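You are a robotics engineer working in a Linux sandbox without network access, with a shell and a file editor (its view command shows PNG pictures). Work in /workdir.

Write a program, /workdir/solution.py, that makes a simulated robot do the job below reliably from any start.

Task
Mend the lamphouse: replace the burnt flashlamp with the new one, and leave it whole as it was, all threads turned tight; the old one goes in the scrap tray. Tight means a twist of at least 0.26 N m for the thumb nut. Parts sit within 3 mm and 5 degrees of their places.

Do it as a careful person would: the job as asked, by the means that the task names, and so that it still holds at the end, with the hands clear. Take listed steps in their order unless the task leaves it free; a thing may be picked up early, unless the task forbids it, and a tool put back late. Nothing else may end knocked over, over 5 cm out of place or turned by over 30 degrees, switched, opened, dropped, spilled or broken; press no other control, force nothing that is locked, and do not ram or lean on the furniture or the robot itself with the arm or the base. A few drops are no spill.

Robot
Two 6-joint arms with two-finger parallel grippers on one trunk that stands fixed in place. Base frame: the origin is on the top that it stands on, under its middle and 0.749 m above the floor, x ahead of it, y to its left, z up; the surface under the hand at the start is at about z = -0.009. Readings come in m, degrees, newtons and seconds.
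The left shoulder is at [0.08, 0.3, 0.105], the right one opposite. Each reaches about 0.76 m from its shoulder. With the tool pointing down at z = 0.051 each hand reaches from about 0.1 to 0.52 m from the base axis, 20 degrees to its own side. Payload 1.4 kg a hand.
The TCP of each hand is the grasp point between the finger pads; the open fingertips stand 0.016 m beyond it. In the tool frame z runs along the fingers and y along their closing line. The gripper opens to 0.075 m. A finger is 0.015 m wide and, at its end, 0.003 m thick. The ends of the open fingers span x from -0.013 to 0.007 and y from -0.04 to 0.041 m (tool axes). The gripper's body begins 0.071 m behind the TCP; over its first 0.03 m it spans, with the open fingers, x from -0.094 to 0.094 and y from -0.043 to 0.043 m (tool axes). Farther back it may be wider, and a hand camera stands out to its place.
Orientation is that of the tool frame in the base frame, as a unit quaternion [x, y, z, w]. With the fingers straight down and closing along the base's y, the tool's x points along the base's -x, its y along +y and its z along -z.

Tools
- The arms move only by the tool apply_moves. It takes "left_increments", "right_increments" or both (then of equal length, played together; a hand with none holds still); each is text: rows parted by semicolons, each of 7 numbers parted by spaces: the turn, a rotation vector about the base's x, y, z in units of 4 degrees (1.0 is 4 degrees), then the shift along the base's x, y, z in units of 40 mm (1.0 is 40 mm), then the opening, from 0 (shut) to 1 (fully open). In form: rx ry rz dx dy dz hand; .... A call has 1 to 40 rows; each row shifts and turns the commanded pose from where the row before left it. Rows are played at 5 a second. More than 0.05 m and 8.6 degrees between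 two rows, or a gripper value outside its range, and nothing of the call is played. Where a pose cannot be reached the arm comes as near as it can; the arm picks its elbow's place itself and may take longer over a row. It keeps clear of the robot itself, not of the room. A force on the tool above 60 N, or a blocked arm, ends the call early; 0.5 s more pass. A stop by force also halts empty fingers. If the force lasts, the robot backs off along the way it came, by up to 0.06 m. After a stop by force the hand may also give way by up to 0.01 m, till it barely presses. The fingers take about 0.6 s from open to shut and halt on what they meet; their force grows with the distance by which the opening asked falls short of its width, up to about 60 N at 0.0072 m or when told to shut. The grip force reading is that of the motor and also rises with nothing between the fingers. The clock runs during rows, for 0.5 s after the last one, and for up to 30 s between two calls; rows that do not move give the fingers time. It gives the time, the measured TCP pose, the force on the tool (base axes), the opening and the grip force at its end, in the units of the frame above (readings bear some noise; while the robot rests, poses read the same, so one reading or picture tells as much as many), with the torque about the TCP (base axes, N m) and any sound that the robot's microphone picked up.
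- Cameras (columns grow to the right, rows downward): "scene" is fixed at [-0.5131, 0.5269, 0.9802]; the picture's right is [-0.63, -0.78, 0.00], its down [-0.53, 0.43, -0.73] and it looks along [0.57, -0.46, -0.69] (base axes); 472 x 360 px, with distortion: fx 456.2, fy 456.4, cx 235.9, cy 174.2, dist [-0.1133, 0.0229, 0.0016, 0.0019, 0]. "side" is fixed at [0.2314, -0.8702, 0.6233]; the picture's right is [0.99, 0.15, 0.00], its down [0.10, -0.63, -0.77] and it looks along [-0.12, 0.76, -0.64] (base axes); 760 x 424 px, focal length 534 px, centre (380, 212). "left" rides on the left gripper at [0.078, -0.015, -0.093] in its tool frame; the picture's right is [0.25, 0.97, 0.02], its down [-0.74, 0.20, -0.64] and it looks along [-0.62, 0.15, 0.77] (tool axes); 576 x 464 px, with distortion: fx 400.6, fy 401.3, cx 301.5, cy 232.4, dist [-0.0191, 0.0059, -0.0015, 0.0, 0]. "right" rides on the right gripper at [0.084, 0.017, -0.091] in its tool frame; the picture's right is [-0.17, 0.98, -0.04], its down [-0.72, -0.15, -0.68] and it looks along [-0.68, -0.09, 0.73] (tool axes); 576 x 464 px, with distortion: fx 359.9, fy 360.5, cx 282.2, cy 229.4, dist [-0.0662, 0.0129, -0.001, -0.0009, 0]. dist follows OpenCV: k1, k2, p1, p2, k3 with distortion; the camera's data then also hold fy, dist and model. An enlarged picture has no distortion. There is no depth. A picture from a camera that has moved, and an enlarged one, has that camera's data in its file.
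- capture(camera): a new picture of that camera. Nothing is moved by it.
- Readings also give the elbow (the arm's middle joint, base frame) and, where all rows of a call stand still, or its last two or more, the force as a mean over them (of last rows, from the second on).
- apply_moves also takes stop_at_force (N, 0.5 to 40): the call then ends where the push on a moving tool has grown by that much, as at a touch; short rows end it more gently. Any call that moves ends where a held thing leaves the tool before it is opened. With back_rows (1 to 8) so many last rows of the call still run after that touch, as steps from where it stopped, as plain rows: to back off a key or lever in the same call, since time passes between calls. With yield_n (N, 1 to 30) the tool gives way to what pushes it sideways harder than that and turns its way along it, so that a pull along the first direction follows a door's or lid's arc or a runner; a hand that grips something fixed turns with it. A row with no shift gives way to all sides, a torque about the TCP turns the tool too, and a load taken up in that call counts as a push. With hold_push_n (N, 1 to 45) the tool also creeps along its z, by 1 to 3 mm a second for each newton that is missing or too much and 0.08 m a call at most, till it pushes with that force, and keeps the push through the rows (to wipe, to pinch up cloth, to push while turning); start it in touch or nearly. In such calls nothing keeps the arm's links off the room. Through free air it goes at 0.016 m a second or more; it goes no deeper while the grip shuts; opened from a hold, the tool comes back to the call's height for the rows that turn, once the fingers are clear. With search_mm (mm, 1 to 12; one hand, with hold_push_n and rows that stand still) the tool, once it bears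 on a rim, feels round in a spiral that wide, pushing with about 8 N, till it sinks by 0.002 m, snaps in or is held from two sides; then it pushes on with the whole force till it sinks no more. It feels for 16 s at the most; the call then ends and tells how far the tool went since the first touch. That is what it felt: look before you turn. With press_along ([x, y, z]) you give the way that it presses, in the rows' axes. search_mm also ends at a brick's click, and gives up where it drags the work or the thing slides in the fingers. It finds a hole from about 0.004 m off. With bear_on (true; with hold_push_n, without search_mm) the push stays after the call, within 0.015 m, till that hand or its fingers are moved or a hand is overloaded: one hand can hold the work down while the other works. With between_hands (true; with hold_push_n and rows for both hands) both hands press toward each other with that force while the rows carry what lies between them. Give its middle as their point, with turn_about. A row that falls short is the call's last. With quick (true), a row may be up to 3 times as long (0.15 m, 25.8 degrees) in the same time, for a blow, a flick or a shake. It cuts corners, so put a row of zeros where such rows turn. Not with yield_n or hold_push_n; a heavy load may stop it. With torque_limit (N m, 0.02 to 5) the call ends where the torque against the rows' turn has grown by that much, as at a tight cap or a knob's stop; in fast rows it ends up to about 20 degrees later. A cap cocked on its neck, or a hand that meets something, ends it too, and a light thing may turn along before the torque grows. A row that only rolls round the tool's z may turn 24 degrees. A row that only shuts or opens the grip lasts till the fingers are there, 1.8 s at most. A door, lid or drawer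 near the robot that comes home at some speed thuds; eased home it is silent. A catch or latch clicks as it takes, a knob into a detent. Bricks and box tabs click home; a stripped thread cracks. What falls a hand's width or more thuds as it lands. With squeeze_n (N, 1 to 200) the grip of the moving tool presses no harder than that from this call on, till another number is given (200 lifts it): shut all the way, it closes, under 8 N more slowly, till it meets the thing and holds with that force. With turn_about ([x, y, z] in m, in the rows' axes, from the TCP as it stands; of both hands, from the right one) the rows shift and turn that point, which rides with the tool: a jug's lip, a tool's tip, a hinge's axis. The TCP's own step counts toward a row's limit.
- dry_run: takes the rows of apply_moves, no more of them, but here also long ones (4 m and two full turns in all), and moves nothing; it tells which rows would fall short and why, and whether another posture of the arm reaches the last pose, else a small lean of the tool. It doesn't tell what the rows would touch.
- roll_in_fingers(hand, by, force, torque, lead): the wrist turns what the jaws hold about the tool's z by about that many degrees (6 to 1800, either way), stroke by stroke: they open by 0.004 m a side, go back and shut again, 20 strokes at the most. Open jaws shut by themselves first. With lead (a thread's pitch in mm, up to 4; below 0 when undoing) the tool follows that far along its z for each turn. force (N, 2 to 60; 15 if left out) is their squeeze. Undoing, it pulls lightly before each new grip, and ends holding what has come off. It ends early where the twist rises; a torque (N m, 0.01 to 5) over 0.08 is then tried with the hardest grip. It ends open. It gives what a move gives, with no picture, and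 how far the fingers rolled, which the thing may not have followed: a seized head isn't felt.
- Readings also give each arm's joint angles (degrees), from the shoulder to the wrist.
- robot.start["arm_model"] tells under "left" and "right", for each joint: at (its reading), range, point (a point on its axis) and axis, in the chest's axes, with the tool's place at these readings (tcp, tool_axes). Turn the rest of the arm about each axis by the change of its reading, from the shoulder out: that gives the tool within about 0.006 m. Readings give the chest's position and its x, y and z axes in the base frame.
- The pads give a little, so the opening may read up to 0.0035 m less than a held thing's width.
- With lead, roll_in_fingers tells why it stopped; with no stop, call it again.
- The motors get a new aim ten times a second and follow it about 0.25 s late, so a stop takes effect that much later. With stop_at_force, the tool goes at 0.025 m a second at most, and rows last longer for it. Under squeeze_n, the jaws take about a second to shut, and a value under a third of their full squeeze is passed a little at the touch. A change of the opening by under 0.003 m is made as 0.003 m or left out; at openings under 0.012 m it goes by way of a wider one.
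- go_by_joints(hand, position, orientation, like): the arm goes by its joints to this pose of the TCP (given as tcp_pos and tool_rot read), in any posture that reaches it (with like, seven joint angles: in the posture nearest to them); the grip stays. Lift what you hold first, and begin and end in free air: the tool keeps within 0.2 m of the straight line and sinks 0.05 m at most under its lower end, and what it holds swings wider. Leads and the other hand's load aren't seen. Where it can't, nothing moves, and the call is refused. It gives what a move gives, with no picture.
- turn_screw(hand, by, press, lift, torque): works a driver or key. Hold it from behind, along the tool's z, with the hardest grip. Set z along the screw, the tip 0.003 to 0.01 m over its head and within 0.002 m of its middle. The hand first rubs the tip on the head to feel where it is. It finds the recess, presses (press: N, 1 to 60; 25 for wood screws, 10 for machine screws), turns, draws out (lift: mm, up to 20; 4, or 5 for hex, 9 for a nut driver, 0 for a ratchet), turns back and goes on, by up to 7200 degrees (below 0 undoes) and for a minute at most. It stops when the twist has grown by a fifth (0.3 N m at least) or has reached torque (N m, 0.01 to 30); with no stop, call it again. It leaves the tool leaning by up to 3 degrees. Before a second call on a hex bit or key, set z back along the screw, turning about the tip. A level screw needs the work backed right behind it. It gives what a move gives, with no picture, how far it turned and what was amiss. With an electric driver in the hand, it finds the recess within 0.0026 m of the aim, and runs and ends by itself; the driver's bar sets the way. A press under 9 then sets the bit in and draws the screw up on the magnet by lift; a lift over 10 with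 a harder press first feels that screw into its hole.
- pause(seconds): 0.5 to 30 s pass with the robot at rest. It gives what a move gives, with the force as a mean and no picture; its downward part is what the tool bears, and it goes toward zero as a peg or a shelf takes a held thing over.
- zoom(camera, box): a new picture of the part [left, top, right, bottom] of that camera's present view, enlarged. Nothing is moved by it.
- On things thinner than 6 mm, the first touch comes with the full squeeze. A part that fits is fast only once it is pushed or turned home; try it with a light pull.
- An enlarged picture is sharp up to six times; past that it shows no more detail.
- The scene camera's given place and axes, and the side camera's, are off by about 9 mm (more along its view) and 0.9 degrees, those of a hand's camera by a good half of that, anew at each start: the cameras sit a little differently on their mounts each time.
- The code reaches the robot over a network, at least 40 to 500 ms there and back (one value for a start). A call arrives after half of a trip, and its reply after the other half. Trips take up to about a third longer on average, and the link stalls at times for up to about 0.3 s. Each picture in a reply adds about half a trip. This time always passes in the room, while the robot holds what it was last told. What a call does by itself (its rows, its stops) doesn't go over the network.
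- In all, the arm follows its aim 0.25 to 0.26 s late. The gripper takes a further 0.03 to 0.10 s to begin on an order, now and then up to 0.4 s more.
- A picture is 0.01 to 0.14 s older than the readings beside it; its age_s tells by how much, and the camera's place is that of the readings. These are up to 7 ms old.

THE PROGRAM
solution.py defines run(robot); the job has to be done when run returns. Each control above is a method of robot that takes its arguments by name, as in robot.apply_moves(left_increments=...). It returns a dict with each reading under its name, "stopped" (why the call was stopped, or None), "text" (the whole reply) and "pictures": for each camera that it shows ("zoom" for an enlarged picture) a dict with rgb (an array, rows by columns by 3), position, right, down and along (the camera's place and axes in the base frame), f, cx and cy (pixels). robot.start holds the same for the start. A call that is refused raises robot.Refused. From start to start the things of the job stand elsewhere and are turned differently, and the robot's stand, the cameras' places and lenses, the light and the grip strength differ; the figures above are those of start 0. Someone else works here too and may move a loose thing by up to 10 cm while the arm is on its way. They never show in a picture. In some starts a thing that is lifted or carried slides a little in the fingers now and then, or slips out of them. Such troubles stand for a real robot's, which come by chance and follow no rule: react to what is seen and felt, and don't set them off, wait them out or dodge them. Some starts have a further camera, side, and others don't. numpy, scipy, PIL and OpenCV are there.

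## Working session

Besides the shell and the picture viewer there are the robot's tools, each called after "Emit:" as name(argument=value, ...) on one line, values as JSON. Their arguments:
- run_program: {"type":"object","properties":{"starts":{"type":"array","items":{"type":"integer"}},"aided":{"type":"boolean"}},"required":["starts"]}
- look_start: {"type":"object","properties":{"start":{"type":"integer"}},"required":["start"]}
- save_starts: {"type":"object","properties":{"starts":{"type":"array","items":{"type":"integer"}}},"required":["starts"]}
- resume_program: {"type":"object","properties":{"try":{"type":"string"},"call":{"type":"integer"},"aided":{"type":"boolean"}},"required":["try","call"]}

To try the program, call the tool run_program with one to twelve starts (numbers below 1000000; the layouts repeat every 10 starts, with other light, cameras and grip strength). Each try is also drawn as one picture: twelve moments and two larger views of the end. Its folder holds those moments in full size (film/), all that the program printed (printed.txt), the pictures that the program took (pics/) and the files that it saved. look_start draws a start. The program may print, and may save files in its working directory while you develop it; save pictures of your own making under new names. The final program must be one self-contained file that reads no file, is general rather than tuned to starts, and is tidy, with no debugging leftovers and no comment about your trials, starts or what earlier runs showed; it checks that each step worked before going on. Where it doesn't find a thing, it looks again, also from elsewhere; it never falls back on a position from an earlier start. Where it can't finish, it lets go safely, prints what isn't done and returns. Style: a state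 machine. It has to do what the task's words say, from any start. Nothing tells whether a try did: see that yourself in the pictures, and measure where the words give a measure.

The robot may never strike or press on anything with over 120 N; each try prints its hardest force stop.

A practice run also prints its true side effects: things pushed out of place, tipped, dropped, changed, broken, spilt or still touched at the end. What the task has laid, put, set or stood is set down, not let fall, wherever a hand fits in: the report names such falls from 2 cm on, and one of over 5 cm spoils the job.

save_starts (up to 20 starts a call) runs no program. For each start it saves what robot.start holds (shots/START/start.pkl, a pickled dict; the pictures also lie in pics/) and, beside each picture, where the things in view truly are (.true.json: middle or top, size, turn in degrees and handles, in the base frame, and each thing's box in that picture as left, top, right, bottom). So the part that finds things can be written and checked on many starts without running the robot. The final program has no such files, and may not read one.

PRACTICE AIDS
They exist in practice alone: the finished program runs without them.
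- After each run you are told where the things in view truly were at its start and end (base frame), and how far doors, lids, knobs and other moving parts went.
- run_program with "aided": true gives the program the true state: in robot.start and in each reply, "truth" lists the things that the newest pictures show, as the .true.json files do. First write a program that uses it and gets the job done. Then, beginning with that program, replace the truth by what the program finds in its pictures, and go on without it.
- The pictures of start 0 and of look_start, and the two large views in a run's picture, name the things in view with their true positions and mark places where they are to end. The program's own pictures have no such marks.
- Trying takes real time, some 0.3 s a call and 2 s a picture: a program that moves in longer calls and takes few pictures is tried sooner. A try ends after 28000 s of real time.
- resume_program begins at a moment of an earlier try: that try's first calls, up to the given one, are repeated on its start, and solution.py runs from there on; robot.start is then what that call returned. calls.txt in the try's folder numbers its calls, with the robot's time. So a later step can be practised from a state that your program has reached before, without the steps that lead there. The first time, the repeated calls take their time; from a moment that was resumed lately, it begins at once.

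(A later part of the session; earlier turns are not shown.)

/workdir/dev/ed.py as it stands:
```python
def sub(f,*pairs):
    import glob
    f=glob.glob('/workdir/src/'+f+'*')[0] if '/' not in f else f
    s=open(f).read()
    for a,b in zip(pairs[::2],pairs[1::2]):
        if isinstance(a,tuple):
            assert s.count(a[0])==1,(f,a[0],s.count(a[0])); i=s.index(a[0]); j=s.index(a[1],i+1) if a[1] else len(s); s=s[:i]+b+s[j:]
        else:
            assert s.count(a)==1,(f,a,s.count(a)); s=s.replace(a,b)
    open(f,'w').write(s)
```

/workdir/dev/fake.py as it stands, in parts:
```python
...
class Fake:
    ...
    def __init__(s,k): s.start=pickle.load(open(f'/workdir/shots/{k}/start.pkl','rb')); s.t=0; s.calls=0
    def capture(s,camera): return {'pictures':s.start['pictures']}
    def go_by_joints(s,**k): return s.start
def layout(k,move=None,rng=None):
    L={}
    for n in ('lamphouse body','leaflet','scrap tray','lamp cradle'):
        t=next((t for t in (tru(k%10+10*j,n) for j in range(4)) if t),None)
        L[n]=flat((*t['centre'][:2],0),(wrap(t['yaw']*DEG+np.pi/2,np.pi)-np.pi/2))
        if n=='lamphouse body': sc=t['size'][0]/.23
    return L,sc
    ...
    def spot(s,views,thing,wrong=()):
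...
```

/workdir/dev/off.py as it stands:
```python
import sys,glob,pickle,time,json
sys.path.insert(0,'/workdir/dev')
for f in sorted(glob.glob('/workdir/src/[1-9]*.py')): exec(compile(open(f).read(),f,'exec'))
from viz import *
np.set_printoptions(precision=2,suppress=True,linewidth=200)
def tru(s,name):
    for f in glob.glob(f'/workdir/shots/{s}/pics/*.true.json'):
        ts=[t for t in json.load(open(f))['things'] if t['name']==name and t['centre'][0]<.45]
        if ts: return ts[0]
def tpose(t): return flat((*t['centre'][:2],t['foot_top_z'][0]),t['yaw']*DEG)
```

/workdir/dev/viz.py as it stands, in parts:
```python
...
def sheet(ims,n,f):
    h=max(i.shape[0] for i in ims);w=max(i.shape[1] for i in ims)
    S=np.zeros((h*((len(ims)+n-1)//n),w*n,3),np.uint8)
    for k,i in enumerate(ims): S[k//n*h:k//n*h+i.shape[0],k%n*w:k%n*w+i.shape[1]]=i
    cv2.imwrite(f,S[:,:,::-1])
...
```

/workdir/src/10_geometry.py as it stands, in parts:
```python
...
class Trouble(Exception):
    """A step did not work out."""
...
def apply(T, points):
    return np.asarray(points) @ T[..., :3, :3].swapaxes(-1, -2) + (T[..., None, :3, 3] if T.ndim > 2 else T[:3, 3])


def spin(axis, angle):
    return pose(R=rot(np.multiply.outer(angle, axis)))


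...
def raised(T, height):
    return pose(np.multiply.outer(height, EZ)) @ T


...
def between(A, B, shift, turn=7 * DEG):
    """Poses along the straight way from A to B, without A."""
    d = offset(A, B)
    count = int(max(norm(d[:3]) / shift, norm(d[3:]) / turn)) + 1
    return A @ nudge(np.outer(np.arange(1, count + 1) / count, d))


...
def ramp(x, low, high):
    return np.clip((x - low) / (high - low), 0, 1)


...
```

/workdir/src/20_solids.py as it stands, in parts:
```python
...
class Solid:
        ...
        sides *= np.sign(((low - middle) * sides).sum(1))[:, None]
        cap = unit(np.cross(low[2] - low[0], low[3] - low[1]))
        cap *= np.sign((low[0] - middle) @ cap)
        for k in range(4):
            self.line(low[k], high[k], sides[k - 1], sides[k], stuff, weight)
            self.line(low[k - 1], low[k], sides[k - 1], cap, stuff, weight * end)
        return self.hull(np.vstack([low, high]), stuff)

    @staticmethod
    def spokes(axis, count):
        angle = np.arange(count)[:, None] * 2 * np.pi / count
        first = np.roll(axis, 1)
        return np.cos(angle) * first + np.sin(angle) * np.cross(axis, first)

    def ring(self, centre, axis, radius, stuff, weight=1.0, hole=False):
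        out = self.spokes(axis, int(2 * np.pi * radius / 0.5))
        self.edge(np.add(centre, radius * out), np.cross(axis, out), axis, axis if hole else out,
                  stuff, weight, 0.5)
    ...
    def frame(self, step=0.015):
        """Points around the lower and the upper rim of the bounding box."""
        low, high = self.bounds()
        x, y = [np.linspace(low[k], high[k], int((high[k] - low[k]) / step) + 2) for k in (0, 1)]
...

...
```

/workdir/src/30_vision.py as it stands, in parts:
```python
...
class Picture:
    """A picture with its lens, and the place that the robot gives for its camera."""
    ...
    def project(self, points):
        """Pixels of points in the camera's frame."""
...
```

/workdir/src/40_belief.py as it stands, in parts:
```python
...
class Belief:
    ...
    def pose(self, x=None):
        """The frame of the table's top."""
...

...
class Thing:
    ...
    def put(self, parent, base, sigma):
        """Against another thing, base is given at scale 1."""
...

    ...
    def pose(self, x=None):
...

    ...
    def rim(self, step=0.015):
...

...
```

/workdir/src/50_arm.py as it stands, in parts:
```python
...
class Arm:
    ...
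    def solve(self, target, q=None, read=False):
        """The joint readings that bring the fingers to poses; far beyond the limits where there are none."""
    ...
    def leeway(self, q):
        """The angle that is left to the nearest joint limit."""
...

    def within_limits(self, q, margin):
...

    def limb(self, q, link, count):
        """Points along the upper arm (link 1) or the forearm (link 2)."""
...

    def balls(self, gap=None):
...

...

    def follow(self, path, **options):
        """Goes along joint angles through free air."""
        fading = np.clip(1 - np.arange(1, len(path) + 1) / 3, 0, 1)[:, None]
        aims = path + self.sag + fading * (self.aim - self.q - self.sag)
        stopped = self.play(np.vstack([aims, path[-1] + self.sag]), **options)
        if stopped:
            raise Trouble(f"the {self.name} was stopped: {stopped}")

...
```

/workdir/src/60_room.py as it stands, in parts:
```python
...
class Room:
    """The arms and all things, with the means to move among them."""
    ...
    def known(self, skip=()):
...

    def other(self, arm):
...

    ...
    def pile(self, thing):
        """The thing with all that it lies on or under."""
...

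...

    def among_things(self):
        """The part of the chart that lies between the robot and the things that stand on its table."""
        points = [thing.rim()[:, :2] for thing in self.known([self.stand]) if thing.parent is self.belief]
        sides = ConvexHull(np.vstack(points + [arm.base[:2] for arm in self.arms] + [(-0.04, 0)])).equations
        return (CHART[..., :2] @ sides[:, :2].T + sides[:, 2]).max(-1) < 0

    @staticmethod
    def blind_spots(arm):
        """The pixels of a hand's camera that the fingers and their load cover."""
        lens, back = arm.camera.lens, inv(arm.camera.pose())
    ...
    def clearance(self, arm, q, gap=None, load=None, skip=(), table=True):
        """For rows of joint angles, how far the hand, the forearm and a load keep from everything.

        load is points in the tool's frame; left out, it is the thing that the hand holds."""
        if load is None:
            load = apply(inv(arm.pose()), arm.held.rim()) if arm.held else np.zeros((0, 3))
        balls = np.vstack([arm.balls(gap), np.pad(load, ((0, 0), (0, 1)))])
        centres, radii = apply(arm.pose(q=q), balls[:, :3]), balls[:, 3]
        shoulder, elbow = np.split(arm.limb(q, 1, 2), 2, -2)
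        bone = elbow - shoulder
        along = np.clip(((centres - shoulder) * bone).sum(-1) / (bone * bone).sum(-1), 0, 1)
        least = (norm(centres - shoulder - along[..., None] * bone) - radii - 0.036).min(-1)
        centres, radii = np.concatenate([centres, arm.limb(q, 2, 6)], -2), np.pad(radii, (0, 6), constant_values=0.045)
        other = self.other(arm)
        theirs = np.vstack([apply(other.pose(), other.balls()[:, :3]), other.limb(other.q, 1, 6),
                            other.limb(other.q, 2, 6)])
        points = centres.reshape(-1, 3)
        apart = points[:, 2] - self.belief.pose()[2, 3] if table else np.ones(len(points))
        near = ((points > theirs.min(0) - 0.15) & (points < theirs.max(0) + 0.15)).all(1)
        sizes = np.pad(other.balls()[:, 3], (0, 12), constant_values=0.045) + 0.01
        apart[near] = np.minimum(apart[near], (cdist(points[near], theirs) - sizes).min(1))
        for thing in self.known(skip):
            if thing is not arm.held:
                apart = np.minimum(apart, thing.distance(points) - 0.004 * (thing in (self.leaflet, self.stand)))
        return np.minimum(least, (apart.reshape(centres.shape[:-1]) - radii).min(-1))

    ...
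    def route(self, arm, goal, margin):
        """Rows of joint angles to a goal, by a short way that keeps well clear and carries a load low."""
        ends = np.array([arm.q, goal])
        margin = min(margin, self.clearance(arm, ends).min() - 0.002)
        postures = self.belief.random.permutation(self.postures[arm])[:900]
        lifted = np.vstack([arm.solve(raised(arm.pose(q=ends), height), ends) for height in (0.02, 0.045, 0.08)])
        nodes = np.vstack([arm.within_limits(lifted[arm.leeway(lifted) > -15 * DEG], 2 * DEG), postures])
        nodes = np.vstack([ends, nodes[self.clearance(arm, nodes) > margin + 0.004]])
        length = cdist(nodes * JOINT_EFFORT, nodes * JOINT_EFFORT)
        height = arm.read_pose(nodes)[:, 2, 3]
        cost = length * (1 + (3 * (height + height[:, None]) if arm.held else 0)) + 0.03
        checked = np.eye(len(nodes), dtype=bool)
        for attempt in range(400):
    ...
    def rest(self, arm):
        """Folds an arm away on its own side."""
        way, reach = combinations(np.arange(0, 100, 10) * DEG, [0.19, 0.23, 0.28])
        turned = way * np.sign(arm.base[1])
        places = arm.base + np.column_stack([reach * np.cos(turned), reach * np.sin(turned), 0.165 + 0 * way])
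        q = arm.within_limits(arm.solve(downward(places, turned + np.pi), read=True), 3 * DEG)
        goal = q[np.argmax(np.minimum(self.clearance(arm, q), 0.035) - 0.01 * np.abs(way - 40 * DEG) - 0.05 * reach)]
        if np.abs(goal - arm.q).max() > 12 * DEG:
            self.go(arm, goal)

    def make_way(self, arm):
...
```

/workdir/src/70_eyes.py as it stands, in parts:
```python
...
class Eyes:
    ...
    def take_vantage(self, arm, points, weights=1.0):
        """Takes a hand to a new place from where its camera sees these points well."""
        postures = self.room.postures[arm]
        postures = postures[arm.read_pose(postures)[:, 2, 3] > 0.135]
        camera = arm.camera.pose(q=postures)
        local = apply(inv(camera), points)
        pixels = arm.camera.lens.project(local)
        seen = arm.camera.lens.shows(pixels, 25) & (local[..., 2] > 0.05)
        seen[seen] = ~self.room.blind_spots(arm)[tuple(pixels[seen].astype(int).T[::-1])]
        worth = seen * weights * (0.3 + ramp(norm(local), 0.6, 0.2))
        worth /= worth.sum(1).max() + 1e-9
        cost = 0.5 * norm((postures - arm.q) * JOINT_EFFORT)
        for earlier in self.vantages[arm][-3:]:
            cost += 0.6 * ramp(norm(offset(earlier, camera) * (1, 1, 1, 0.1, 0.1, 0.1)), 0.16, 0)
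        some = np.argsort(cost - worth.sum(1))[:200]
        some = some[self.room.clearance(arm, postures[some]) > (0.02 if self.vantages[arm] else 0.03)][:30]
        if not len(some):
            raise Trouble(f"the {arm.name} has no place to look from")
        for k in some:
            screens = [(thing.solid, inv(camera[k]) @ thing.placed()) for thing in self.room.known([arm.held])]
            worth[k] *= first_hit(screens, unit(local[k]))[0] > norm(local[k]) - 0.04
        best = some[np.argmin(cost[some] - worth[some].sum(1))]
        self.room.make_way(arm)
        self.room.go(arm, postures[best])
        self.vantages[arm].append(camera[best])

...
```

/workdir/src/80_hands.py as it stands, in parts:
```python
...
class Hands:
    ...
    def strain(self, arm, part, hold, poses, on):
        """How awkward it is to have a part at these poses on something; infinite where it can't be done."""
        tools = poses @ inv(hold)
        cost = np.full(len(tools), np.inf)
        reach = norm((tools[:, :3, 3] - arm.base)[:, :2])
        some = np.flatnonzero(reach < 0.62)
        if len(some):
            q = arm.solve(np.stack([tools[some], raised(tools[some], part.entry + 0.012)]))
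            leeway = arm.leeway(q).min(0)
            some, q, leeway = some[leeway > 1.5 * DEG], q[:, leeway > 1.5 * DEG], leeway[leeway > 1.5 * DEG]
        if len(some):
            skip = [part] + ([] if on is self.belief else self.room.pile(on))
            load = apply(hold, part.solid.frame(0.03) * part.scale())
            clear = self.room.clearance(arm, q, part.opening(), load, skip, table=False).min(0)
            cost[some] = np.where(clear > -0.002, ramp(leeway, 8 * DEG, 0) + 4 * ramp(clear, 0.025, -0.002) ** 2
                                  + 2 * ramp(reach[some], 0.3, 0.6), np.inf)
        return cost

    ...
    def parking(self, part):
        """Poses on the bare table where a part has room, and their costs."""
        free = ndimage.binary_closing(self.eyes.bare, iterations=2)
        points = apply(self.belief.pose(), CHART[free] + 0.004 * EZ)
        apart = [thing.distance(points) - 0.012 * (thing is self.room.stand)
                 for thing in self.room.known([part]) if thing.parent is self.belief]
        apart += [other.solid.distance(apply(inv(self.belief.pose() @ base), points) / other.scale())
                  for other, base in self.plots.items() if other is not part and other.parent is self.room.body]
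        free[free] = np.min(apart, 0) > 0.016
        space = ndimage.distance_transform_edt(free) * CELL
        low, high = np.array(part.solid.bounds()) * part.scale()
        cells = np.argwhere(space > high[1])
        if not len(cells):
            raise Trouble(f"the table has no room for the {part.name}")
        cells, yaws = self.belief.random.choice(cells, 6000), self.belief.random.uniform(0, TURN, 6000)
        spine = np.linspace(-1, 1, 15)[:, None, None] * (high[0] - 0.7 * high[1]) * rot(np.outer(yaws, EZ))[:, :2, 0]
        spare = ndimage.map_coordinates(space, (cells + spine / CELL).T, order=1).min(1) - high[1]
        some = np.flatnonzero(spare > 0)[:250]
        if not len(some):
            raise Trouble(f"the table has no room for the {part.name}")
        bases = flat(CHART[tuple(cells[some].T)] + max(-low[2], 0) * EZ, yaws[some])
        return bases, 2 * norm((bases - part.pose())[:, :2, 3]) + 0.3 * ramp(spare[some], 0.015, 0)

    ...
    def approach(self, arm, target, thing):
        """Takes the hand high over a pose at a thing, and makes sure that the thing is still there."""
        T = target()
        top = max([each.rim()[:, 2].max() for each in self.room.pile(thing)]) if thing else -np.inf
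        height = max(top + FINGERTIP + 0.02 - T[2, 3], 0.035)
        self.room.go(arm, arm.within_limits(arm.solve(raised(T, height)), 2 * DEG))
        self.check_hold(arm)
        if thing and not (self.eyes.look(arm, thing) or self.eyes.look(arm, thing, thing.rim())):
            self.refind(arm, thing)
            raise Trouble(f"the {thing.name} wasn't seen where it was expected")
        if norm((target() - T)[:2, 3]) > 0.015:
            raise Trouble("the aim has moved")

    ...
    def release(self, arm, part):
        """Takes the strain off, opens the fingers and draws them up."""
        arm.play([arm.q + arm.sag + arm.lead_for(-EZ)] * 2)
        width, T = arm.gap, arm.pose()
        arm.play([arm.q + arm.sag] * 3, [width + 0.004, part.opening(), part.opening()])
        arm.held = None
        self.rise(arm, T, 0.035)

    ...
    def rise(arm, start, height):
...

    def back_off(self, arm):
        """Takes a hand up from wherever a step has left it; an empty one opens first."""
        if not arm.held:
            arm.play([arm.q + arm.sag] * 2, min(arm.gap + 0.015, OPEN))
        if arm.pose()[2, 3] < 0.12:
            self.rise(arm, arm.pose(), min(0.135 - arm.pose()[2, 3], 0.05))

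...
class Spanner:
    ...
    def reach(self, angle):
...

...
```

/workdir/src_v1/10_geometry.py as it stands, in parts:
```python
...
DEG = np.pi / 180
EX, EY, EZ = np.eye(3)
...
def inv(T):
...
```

View /workdir/view/m.png

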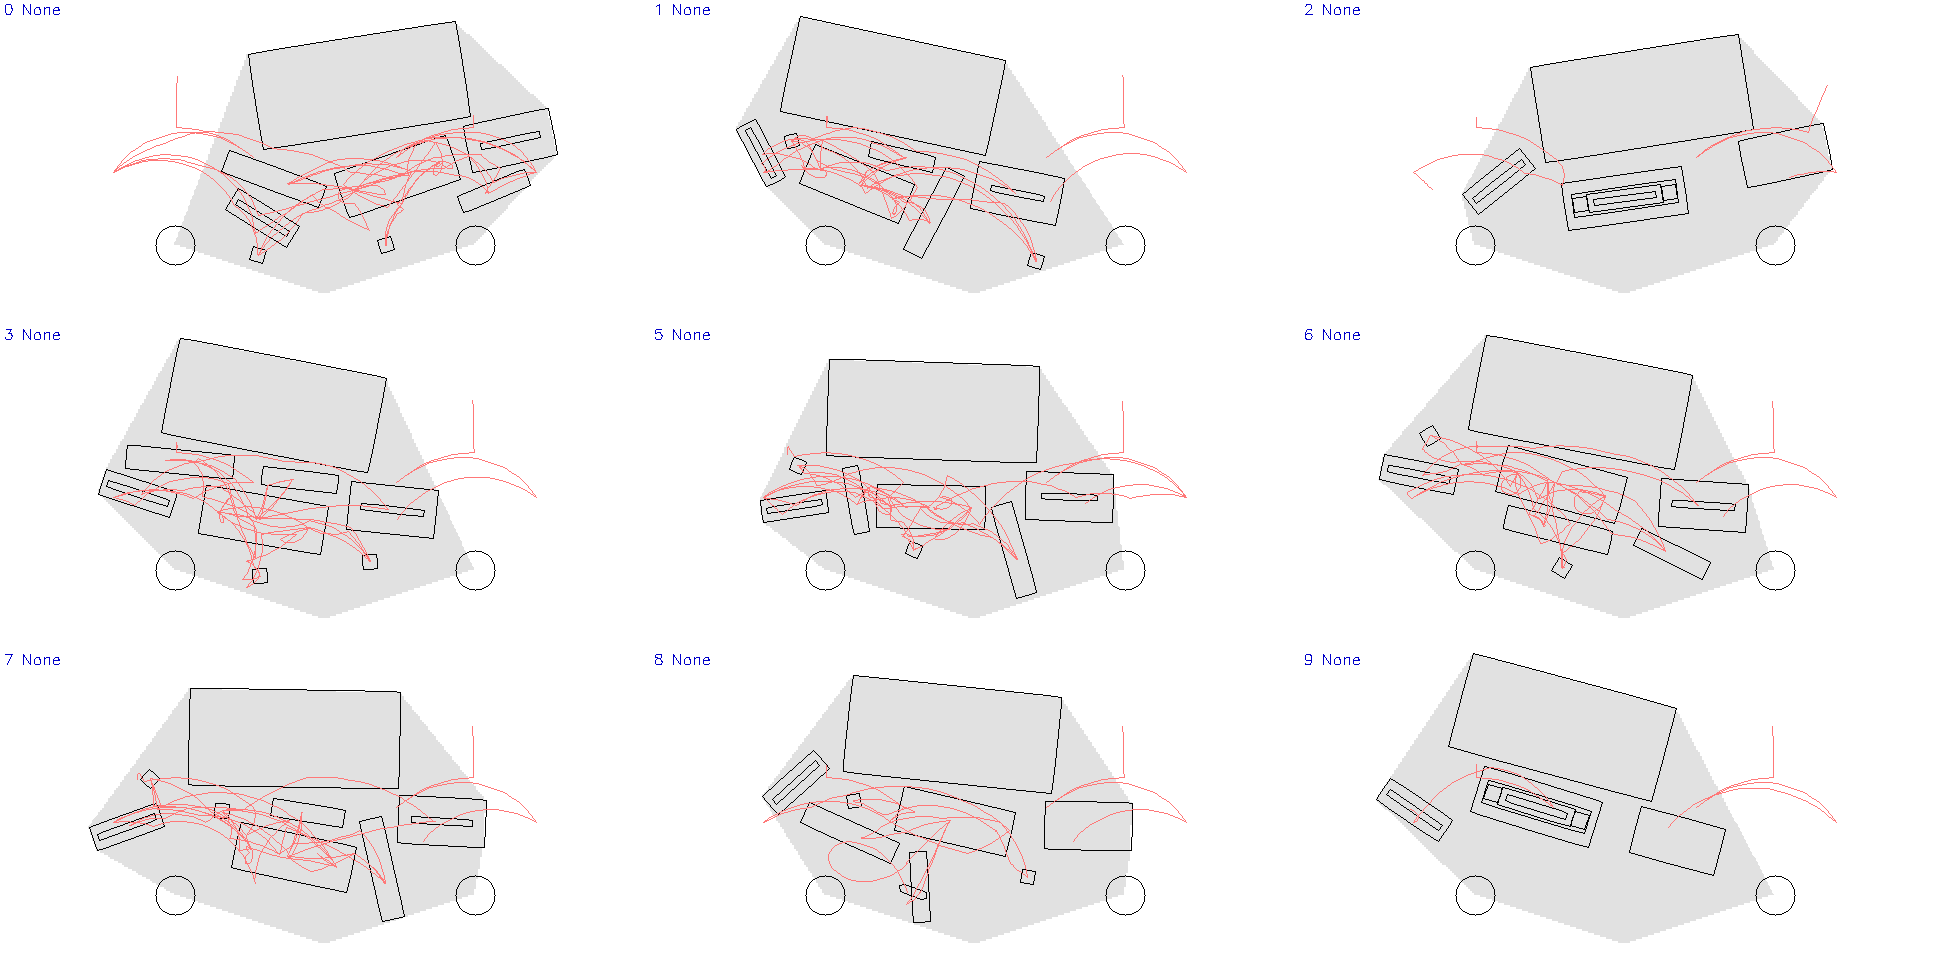

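```bash
cd /workdir && python3 - <<'EOF'
exec(open('/workdir/dev/ed.py').read())
sub('60',('    def among_things','    @staticmethod\n    def blind'),'''    def among_things(self):
        """The part of the chart that lies between the robot and the things on its table, or beside the leaflet."""
        points = [thing.rim() for thing in self.known([self.stand]) if thing.parent is self.belief]
        if self.leaflet.parent:
            points.append(apply(self.leaflet.pose(), self.leaflet.solid.frame() * (1.9, 0.8, 0)))
        sides = ConvexHull(np.vstack(points + [arm.base for arm in self.arms] + [-0.03 * EX])[:, :2]).equations
        return (CHART[..., :2] @ sides[:, :2].T + sides[:, 2]).max(-1) < 0

''','points < theirs.max(0) + 0.15)).all(1)','points < theirs.max(0) + 0.15)).all(1) & (other not in skip)',
'''        margin = min(margin, self.clearance(arm, ends).min() - 0.002)
''','''        at_ends = self.clearance(arm, ends)
        if at_ends[1] < -0.003:
            raise Trouble(f"there is no room for the {arm.name}")
        margin = min(margin, at_ends.min() - 0.002)
''','np.abs(way - 40 * DEG)','np.abs(way - 60 * DEG)')
sub('70','''        self.room.make_way(arm)
        self.room.go(arm, postures[best])''','''        self.room.go(arm, postures[best])''','''        postures = self.room.postures[arm]
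''','''        self.room.make_way(arm)
        postures = self.room.postures[arm]
''')
sub('80','skip = [part] + (','skip = [part, self.room.other(arm)] + (','2 * ramp(reach[some], 0.3, 0.6),','6 * ramp(reach[some], 0.28, 0.6) ** 2,',
'> 0.016\n','> 0.011\n','cells, 6000), self.belief.random.uniform(0, TURN, 6000)','cells, 30000), self.belief.random.uniform(0, TURN, 30000)','[:250]','[:400]','0.3 * ramp(spare[some], 0.015, 0)','0.8 * ramp(spare[some], 0.02, 0)',
'''        self.room.go(arm, arm.within_limits(arm.solve(raised(T, height)), 2 * DEG))
''','''        self.room.go(arm, arm.upward(T, height)[-1])
''',('    @staticmethod\n    def rise','    def back_off'),'','self.rise(arm, T, 0.035)','arm.follow(arm.upward(T, 0.035))',
'self.rise(arm, arm.pose(), min(0.135 - arm.pose()[2, 3], 0.05))','arm.follow(arm.upward(arm.pose(), min(0.135 - arm.pose()[2, 3], 0.05)))')
sub('50','    def follow(','''    def upward(self, start, height):
        """Joint angles on the way up from a pose; the tool leans where the wrist can't keep it straight."""
        path = self.solve(between(start, raised(start, height), 0.008))
        path = path[self.leeway(path) > -25 * DEG]
        if not len(path):
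            raise Trouble(f"the {self.name} can't reach")
        return self.within_limits(path, 2 * DEG)

    def follow(''')
EOF
export OMP_NUM_THREADS=1; python3 dev/fake.py - 0 1 2 3 5 6 7 8 9
```

```text
0 None 0 ok sim 701s cpu 22s clear 12 rows 891 strokeL215 strokeR250 plate:R0 hood:R0 hlamp:R0 hlamp:L-8 hood:R0 plate:R0 nut:L0 nut:R0
1 None 1 ok sim 652s cpu 17s clear 11 rows 692 strokeL260 strokeL255 plate:L0 hood:L0 hlamp:L0 hlamp:L0 hood:L0 plate:L0 nut:L0 nut:L0
2 None 2 FAIL fit the new flashlamp: no hand can bring the new flashlamp there sim 335s cpu 12s clear 6 rows 548 strokeL245 strokeR250 plate:L0 hood:R0 hlamp:R0
3 None 3 ok sim 701s cpu 24s clear 6 rows 897 strokeL255 strokeL245 plate:L0 hood:R-8 hlamp:R-8 hlamp:L0 hood:R-8 plate:L0 nut:L0 nut:R0
5 None 5 ok sim 677s cpu 21s clear 10 rows 771 strokeL250 strokeL240 plate:L0 hood:L0 hlamp:R0 hlamp:L0 hood:L0 plate:L0 nut:L0 nut:L0
6 None 6 ok sim 674s cpu 21s clear 9 rows 757 strokeL250 strokeL240 plate:L0 hood:L-8 hlamp:R-8 hlamp:L0 hood:L-8 plate:L0 nut:L0 nut:L0
7 None 7 ok sim 689s cpu 20s clear 4 rows 748 strokeL255 strokeL185 plate:L-8 hood:L0 hlamp:R0 hlamp:L0 hood:L0 plate:L-8 nut:L0 nut:L0
8 None 8 ok sim 677s cpu 18s clear 8 rows 773 strokeL245 strokeL235 plate:L0 hood:L0 hlamp:R0 hlamp:L8 hood:L0 plate:L0 nut:L0 nut:L0
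9 None 9 ok sim 659s cpu 17s clear 8 rows 737 strokeL250 strokeL245 plate:L0 hood:L-8 hlamp:L0 hlamp:L0 hood:L-8 plate:L0 nut:L0 nut:L0
```

View /workdir/view/m.png

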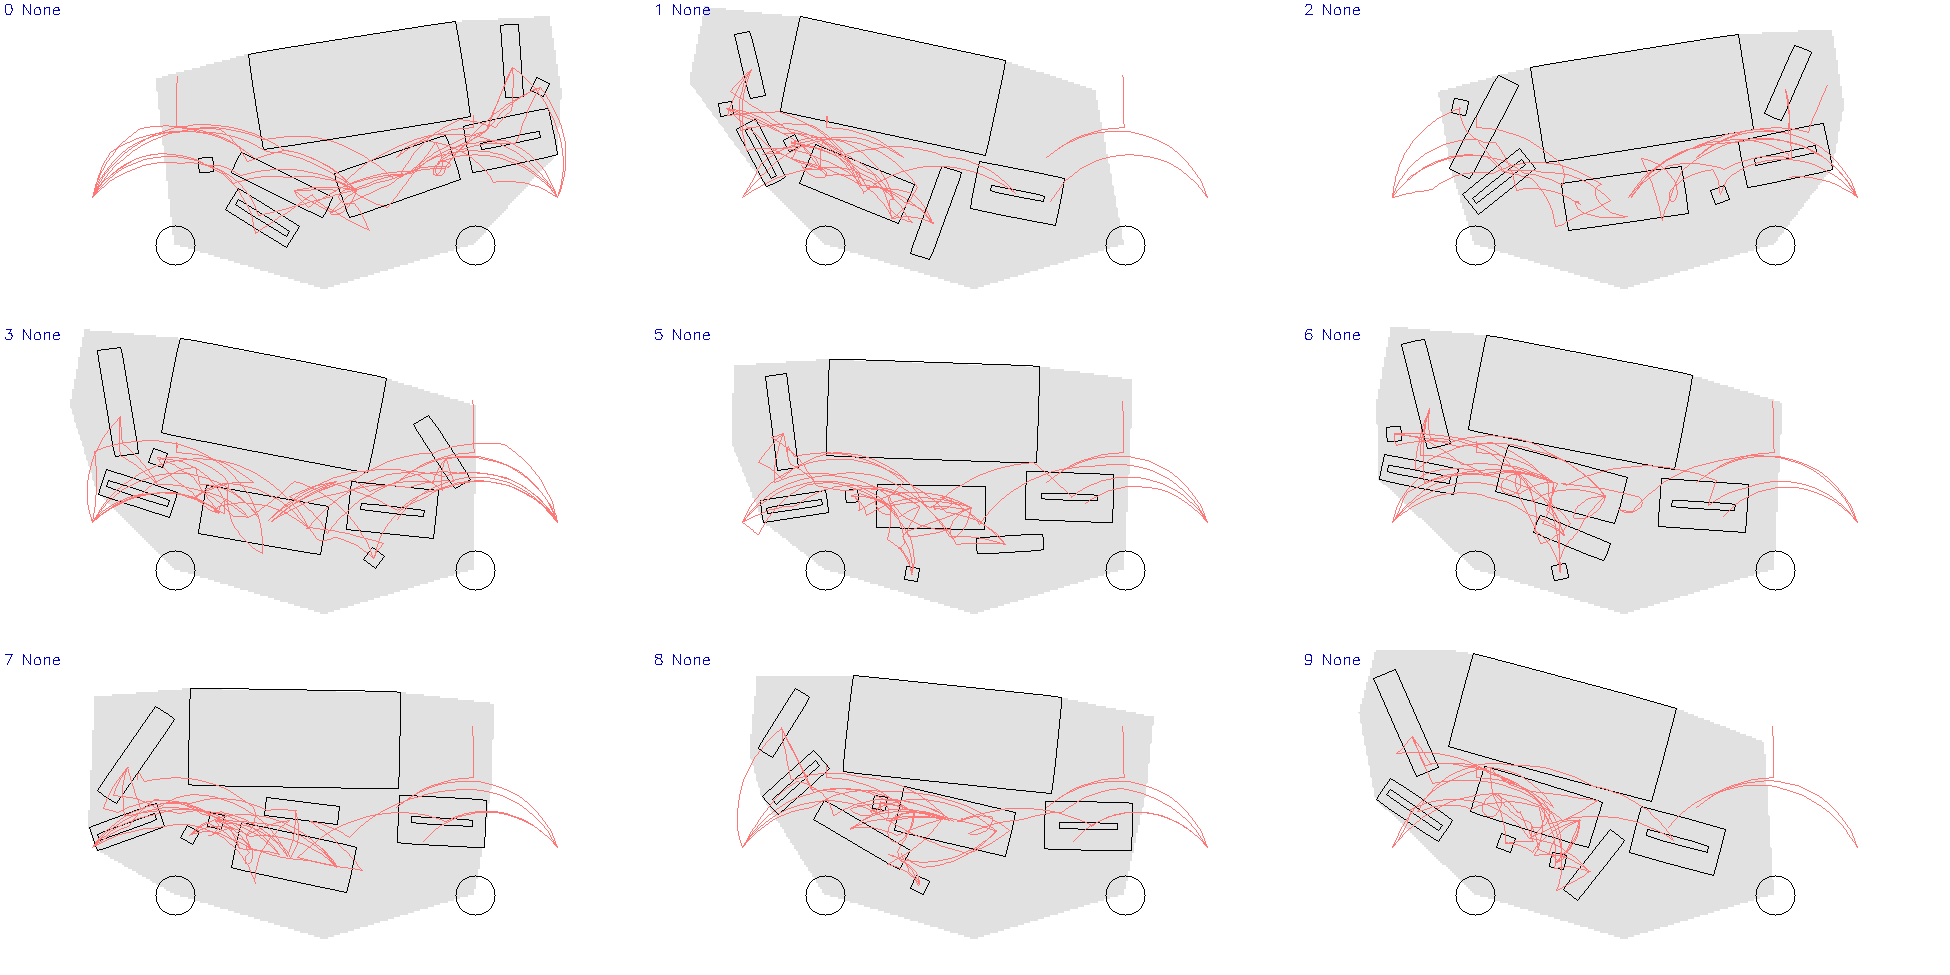

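```bash
cd /workdir && cat > dev/t15.py <<'EOF'
from fake import *
job=Job(Fake(2)); R=job.room; B=R.belief; H=job.hands; L,sc=layout(2); B.x[R.body.size]=sc-1
for t,n in {R.body:'lamphouse body',R.leaflet:'leaflet',R.tray:'scrap tray',R.cradle:'lamp cradle'}.items(): t.put(B,L[n],ANYWHERE)
p=R.new_lamp; p.put(R.cradle,pose(CRADLE_Z*EZ),IN_SEAT); a=R.arms[0]
for ahead in (.008,-.008,-.024):
  for lean in (-32,-24,-16,-8,0,8):
    hold=inv(raised(pose(ahead*EX),-.009)@spin(EY,lean*DEG)@spin(EX,np.pi)@pose(-FINGERTIP*EZ))
    q=a.solve(p.pose()@p.turns@inv(hold)); i=a.leeway(q).argmax()
    print(ahead,lean,H.strain(a,p,hold,p.pose()@p.turns,R.cradle),H.strain(a,p,hold,R.body.spot(p.seat@p.turns),R.body),(q[i]/DEG).round(),R.clearance(a,q[i][None],.025,skip=R.pile(p),table=False)*1000,R.clearance(a,q[i][None],.025,skip=R.things,table=False)*1000)
ims=[]
for k,c in ((2,'side'),(10,'scene'),(24,'scene'),(32,'scene'),(0,'side'),(37,'scene')):
    R2=Room(Fake(k)); pic=Picture(Fake(k).start['pictures'][c]); im=cv2.resize(np.clip(pic.rgb,0,255).astype(np.uint8),None,fx=1.5,fy=1.5)
    P=lambda x:np.int32(pic.project(apply(inv(pic.given),x))*1.5)
    for a in R2.arms:
        ring=np.array([a.base+(.05*np.cos(t),.05*np.sin(t),z) for t in np.linspace(0,7,30) for z in (.026,.14)]); cv2.polylines(im,[cv2.convexHull(P(ring))],True,(255,0,0))
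        for cs,rs in ((a.limb(a.q,1,5),[.036]*5),(a.limb(a.q,2,5),[.045]*5),(apply(a.pose(),a.balls()[-4:,:3]),a.balls()[-4:,3])):
            for x,r in zip(cs,rs): cv2.circle(im,P(x).tolist(),int(1.5*r*pic.focal[0]/apply(inv(pic.given),x)[2]),(0,255,0))
    ims.append(im[:540,:708] if c=='scene' else im[:540,300:1008])
sheet(ims,3,'view/m.png')
EOF
python3 dev/t15.py
```

```text
0.008 -32 [inf inf] [inf inf] [ 35.  16. 126.  69.  98. -13.] [-19.63] [12.98]
0.008 -24 [inf inf] [inf inf] [ 34.   8. 131.  64.  97. -16.] [-10.26] [5.54]
0.008 -16 [inf inf] [ inf 0.58] [ 32.  -1. 135.  61.  95. -18.] [-2.85] [-2.85]
0.008 -8 [inf inf] [ inf 0.05] [ 30. -10. 140.  58.  93. -21.] [-16.91] [-11.2]
0.008 0 [inf inf] [ inf 0.04] [ 27. -19. 144.  55.  90. -24.] [-25.6] [-17.69]
0.008 8 [inf inf] [ inf 0.03] [ 23. -29. 149.  53.  86. -28.] [-29.82] [-19.71]
-0.008 -32 [inf inf] [inf inf] [ 36.  19. 122.  70.  98. -13.] [-30.55] [22.8]
-0.008 -24 [inf inf] [inf inf] [ 35.  11. 127.  65.  96. -15.] [-24.11] [15.81]
-0.008 -16 [inf inf] [inf inf] [ 34.   2. 132.  61.  95. -17.] [-15.84] [7.12]
-0.008 -8 [inf inf] [ inf 0.12] [ 32.  -6. 137.  57.  93. -19.] [-6.41] [-2.75]
-0.008 0 [inf inf] [inf 0.1] [ 29. -15. 142.  54.  90. -22.] [-18.08] [-12.7]
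-0.008 8 [inf inf] [ inf 0.09] [ 26. -25. 147.  51.  87. -25.] [-25.67] [-20.51]
-0.024 -32 [inf inf] [inf inf] [ 37.  22. 118.  71.  97. -12.] [-44.4] [32.33]
-0.024 -24 [inf inf] [inf inf] [ 36.  14. 123.  66.  96. -14.] [-37.97] [26.28]
-0.024 -16 [inf inf] [inf inf] [ 35.   6. 129.  61.  94. -16.] [-29.69] [17.98]
-0.024 -8 [inf inf] [ inf 0.22] [ 33.  -3. 134.  57.  92. -18.] [-20.27] [7.69]
-0.024 0 [inf inf] [inf 0.2] [ 31. -12. 139.  53.  90. -20.] [-11.63] [-4.03]
-0.024 8 [inf inf] [ inf 0.18] [ 28. -21. 144.  49.  87. -23.] [-18.18] [-15.78]
```

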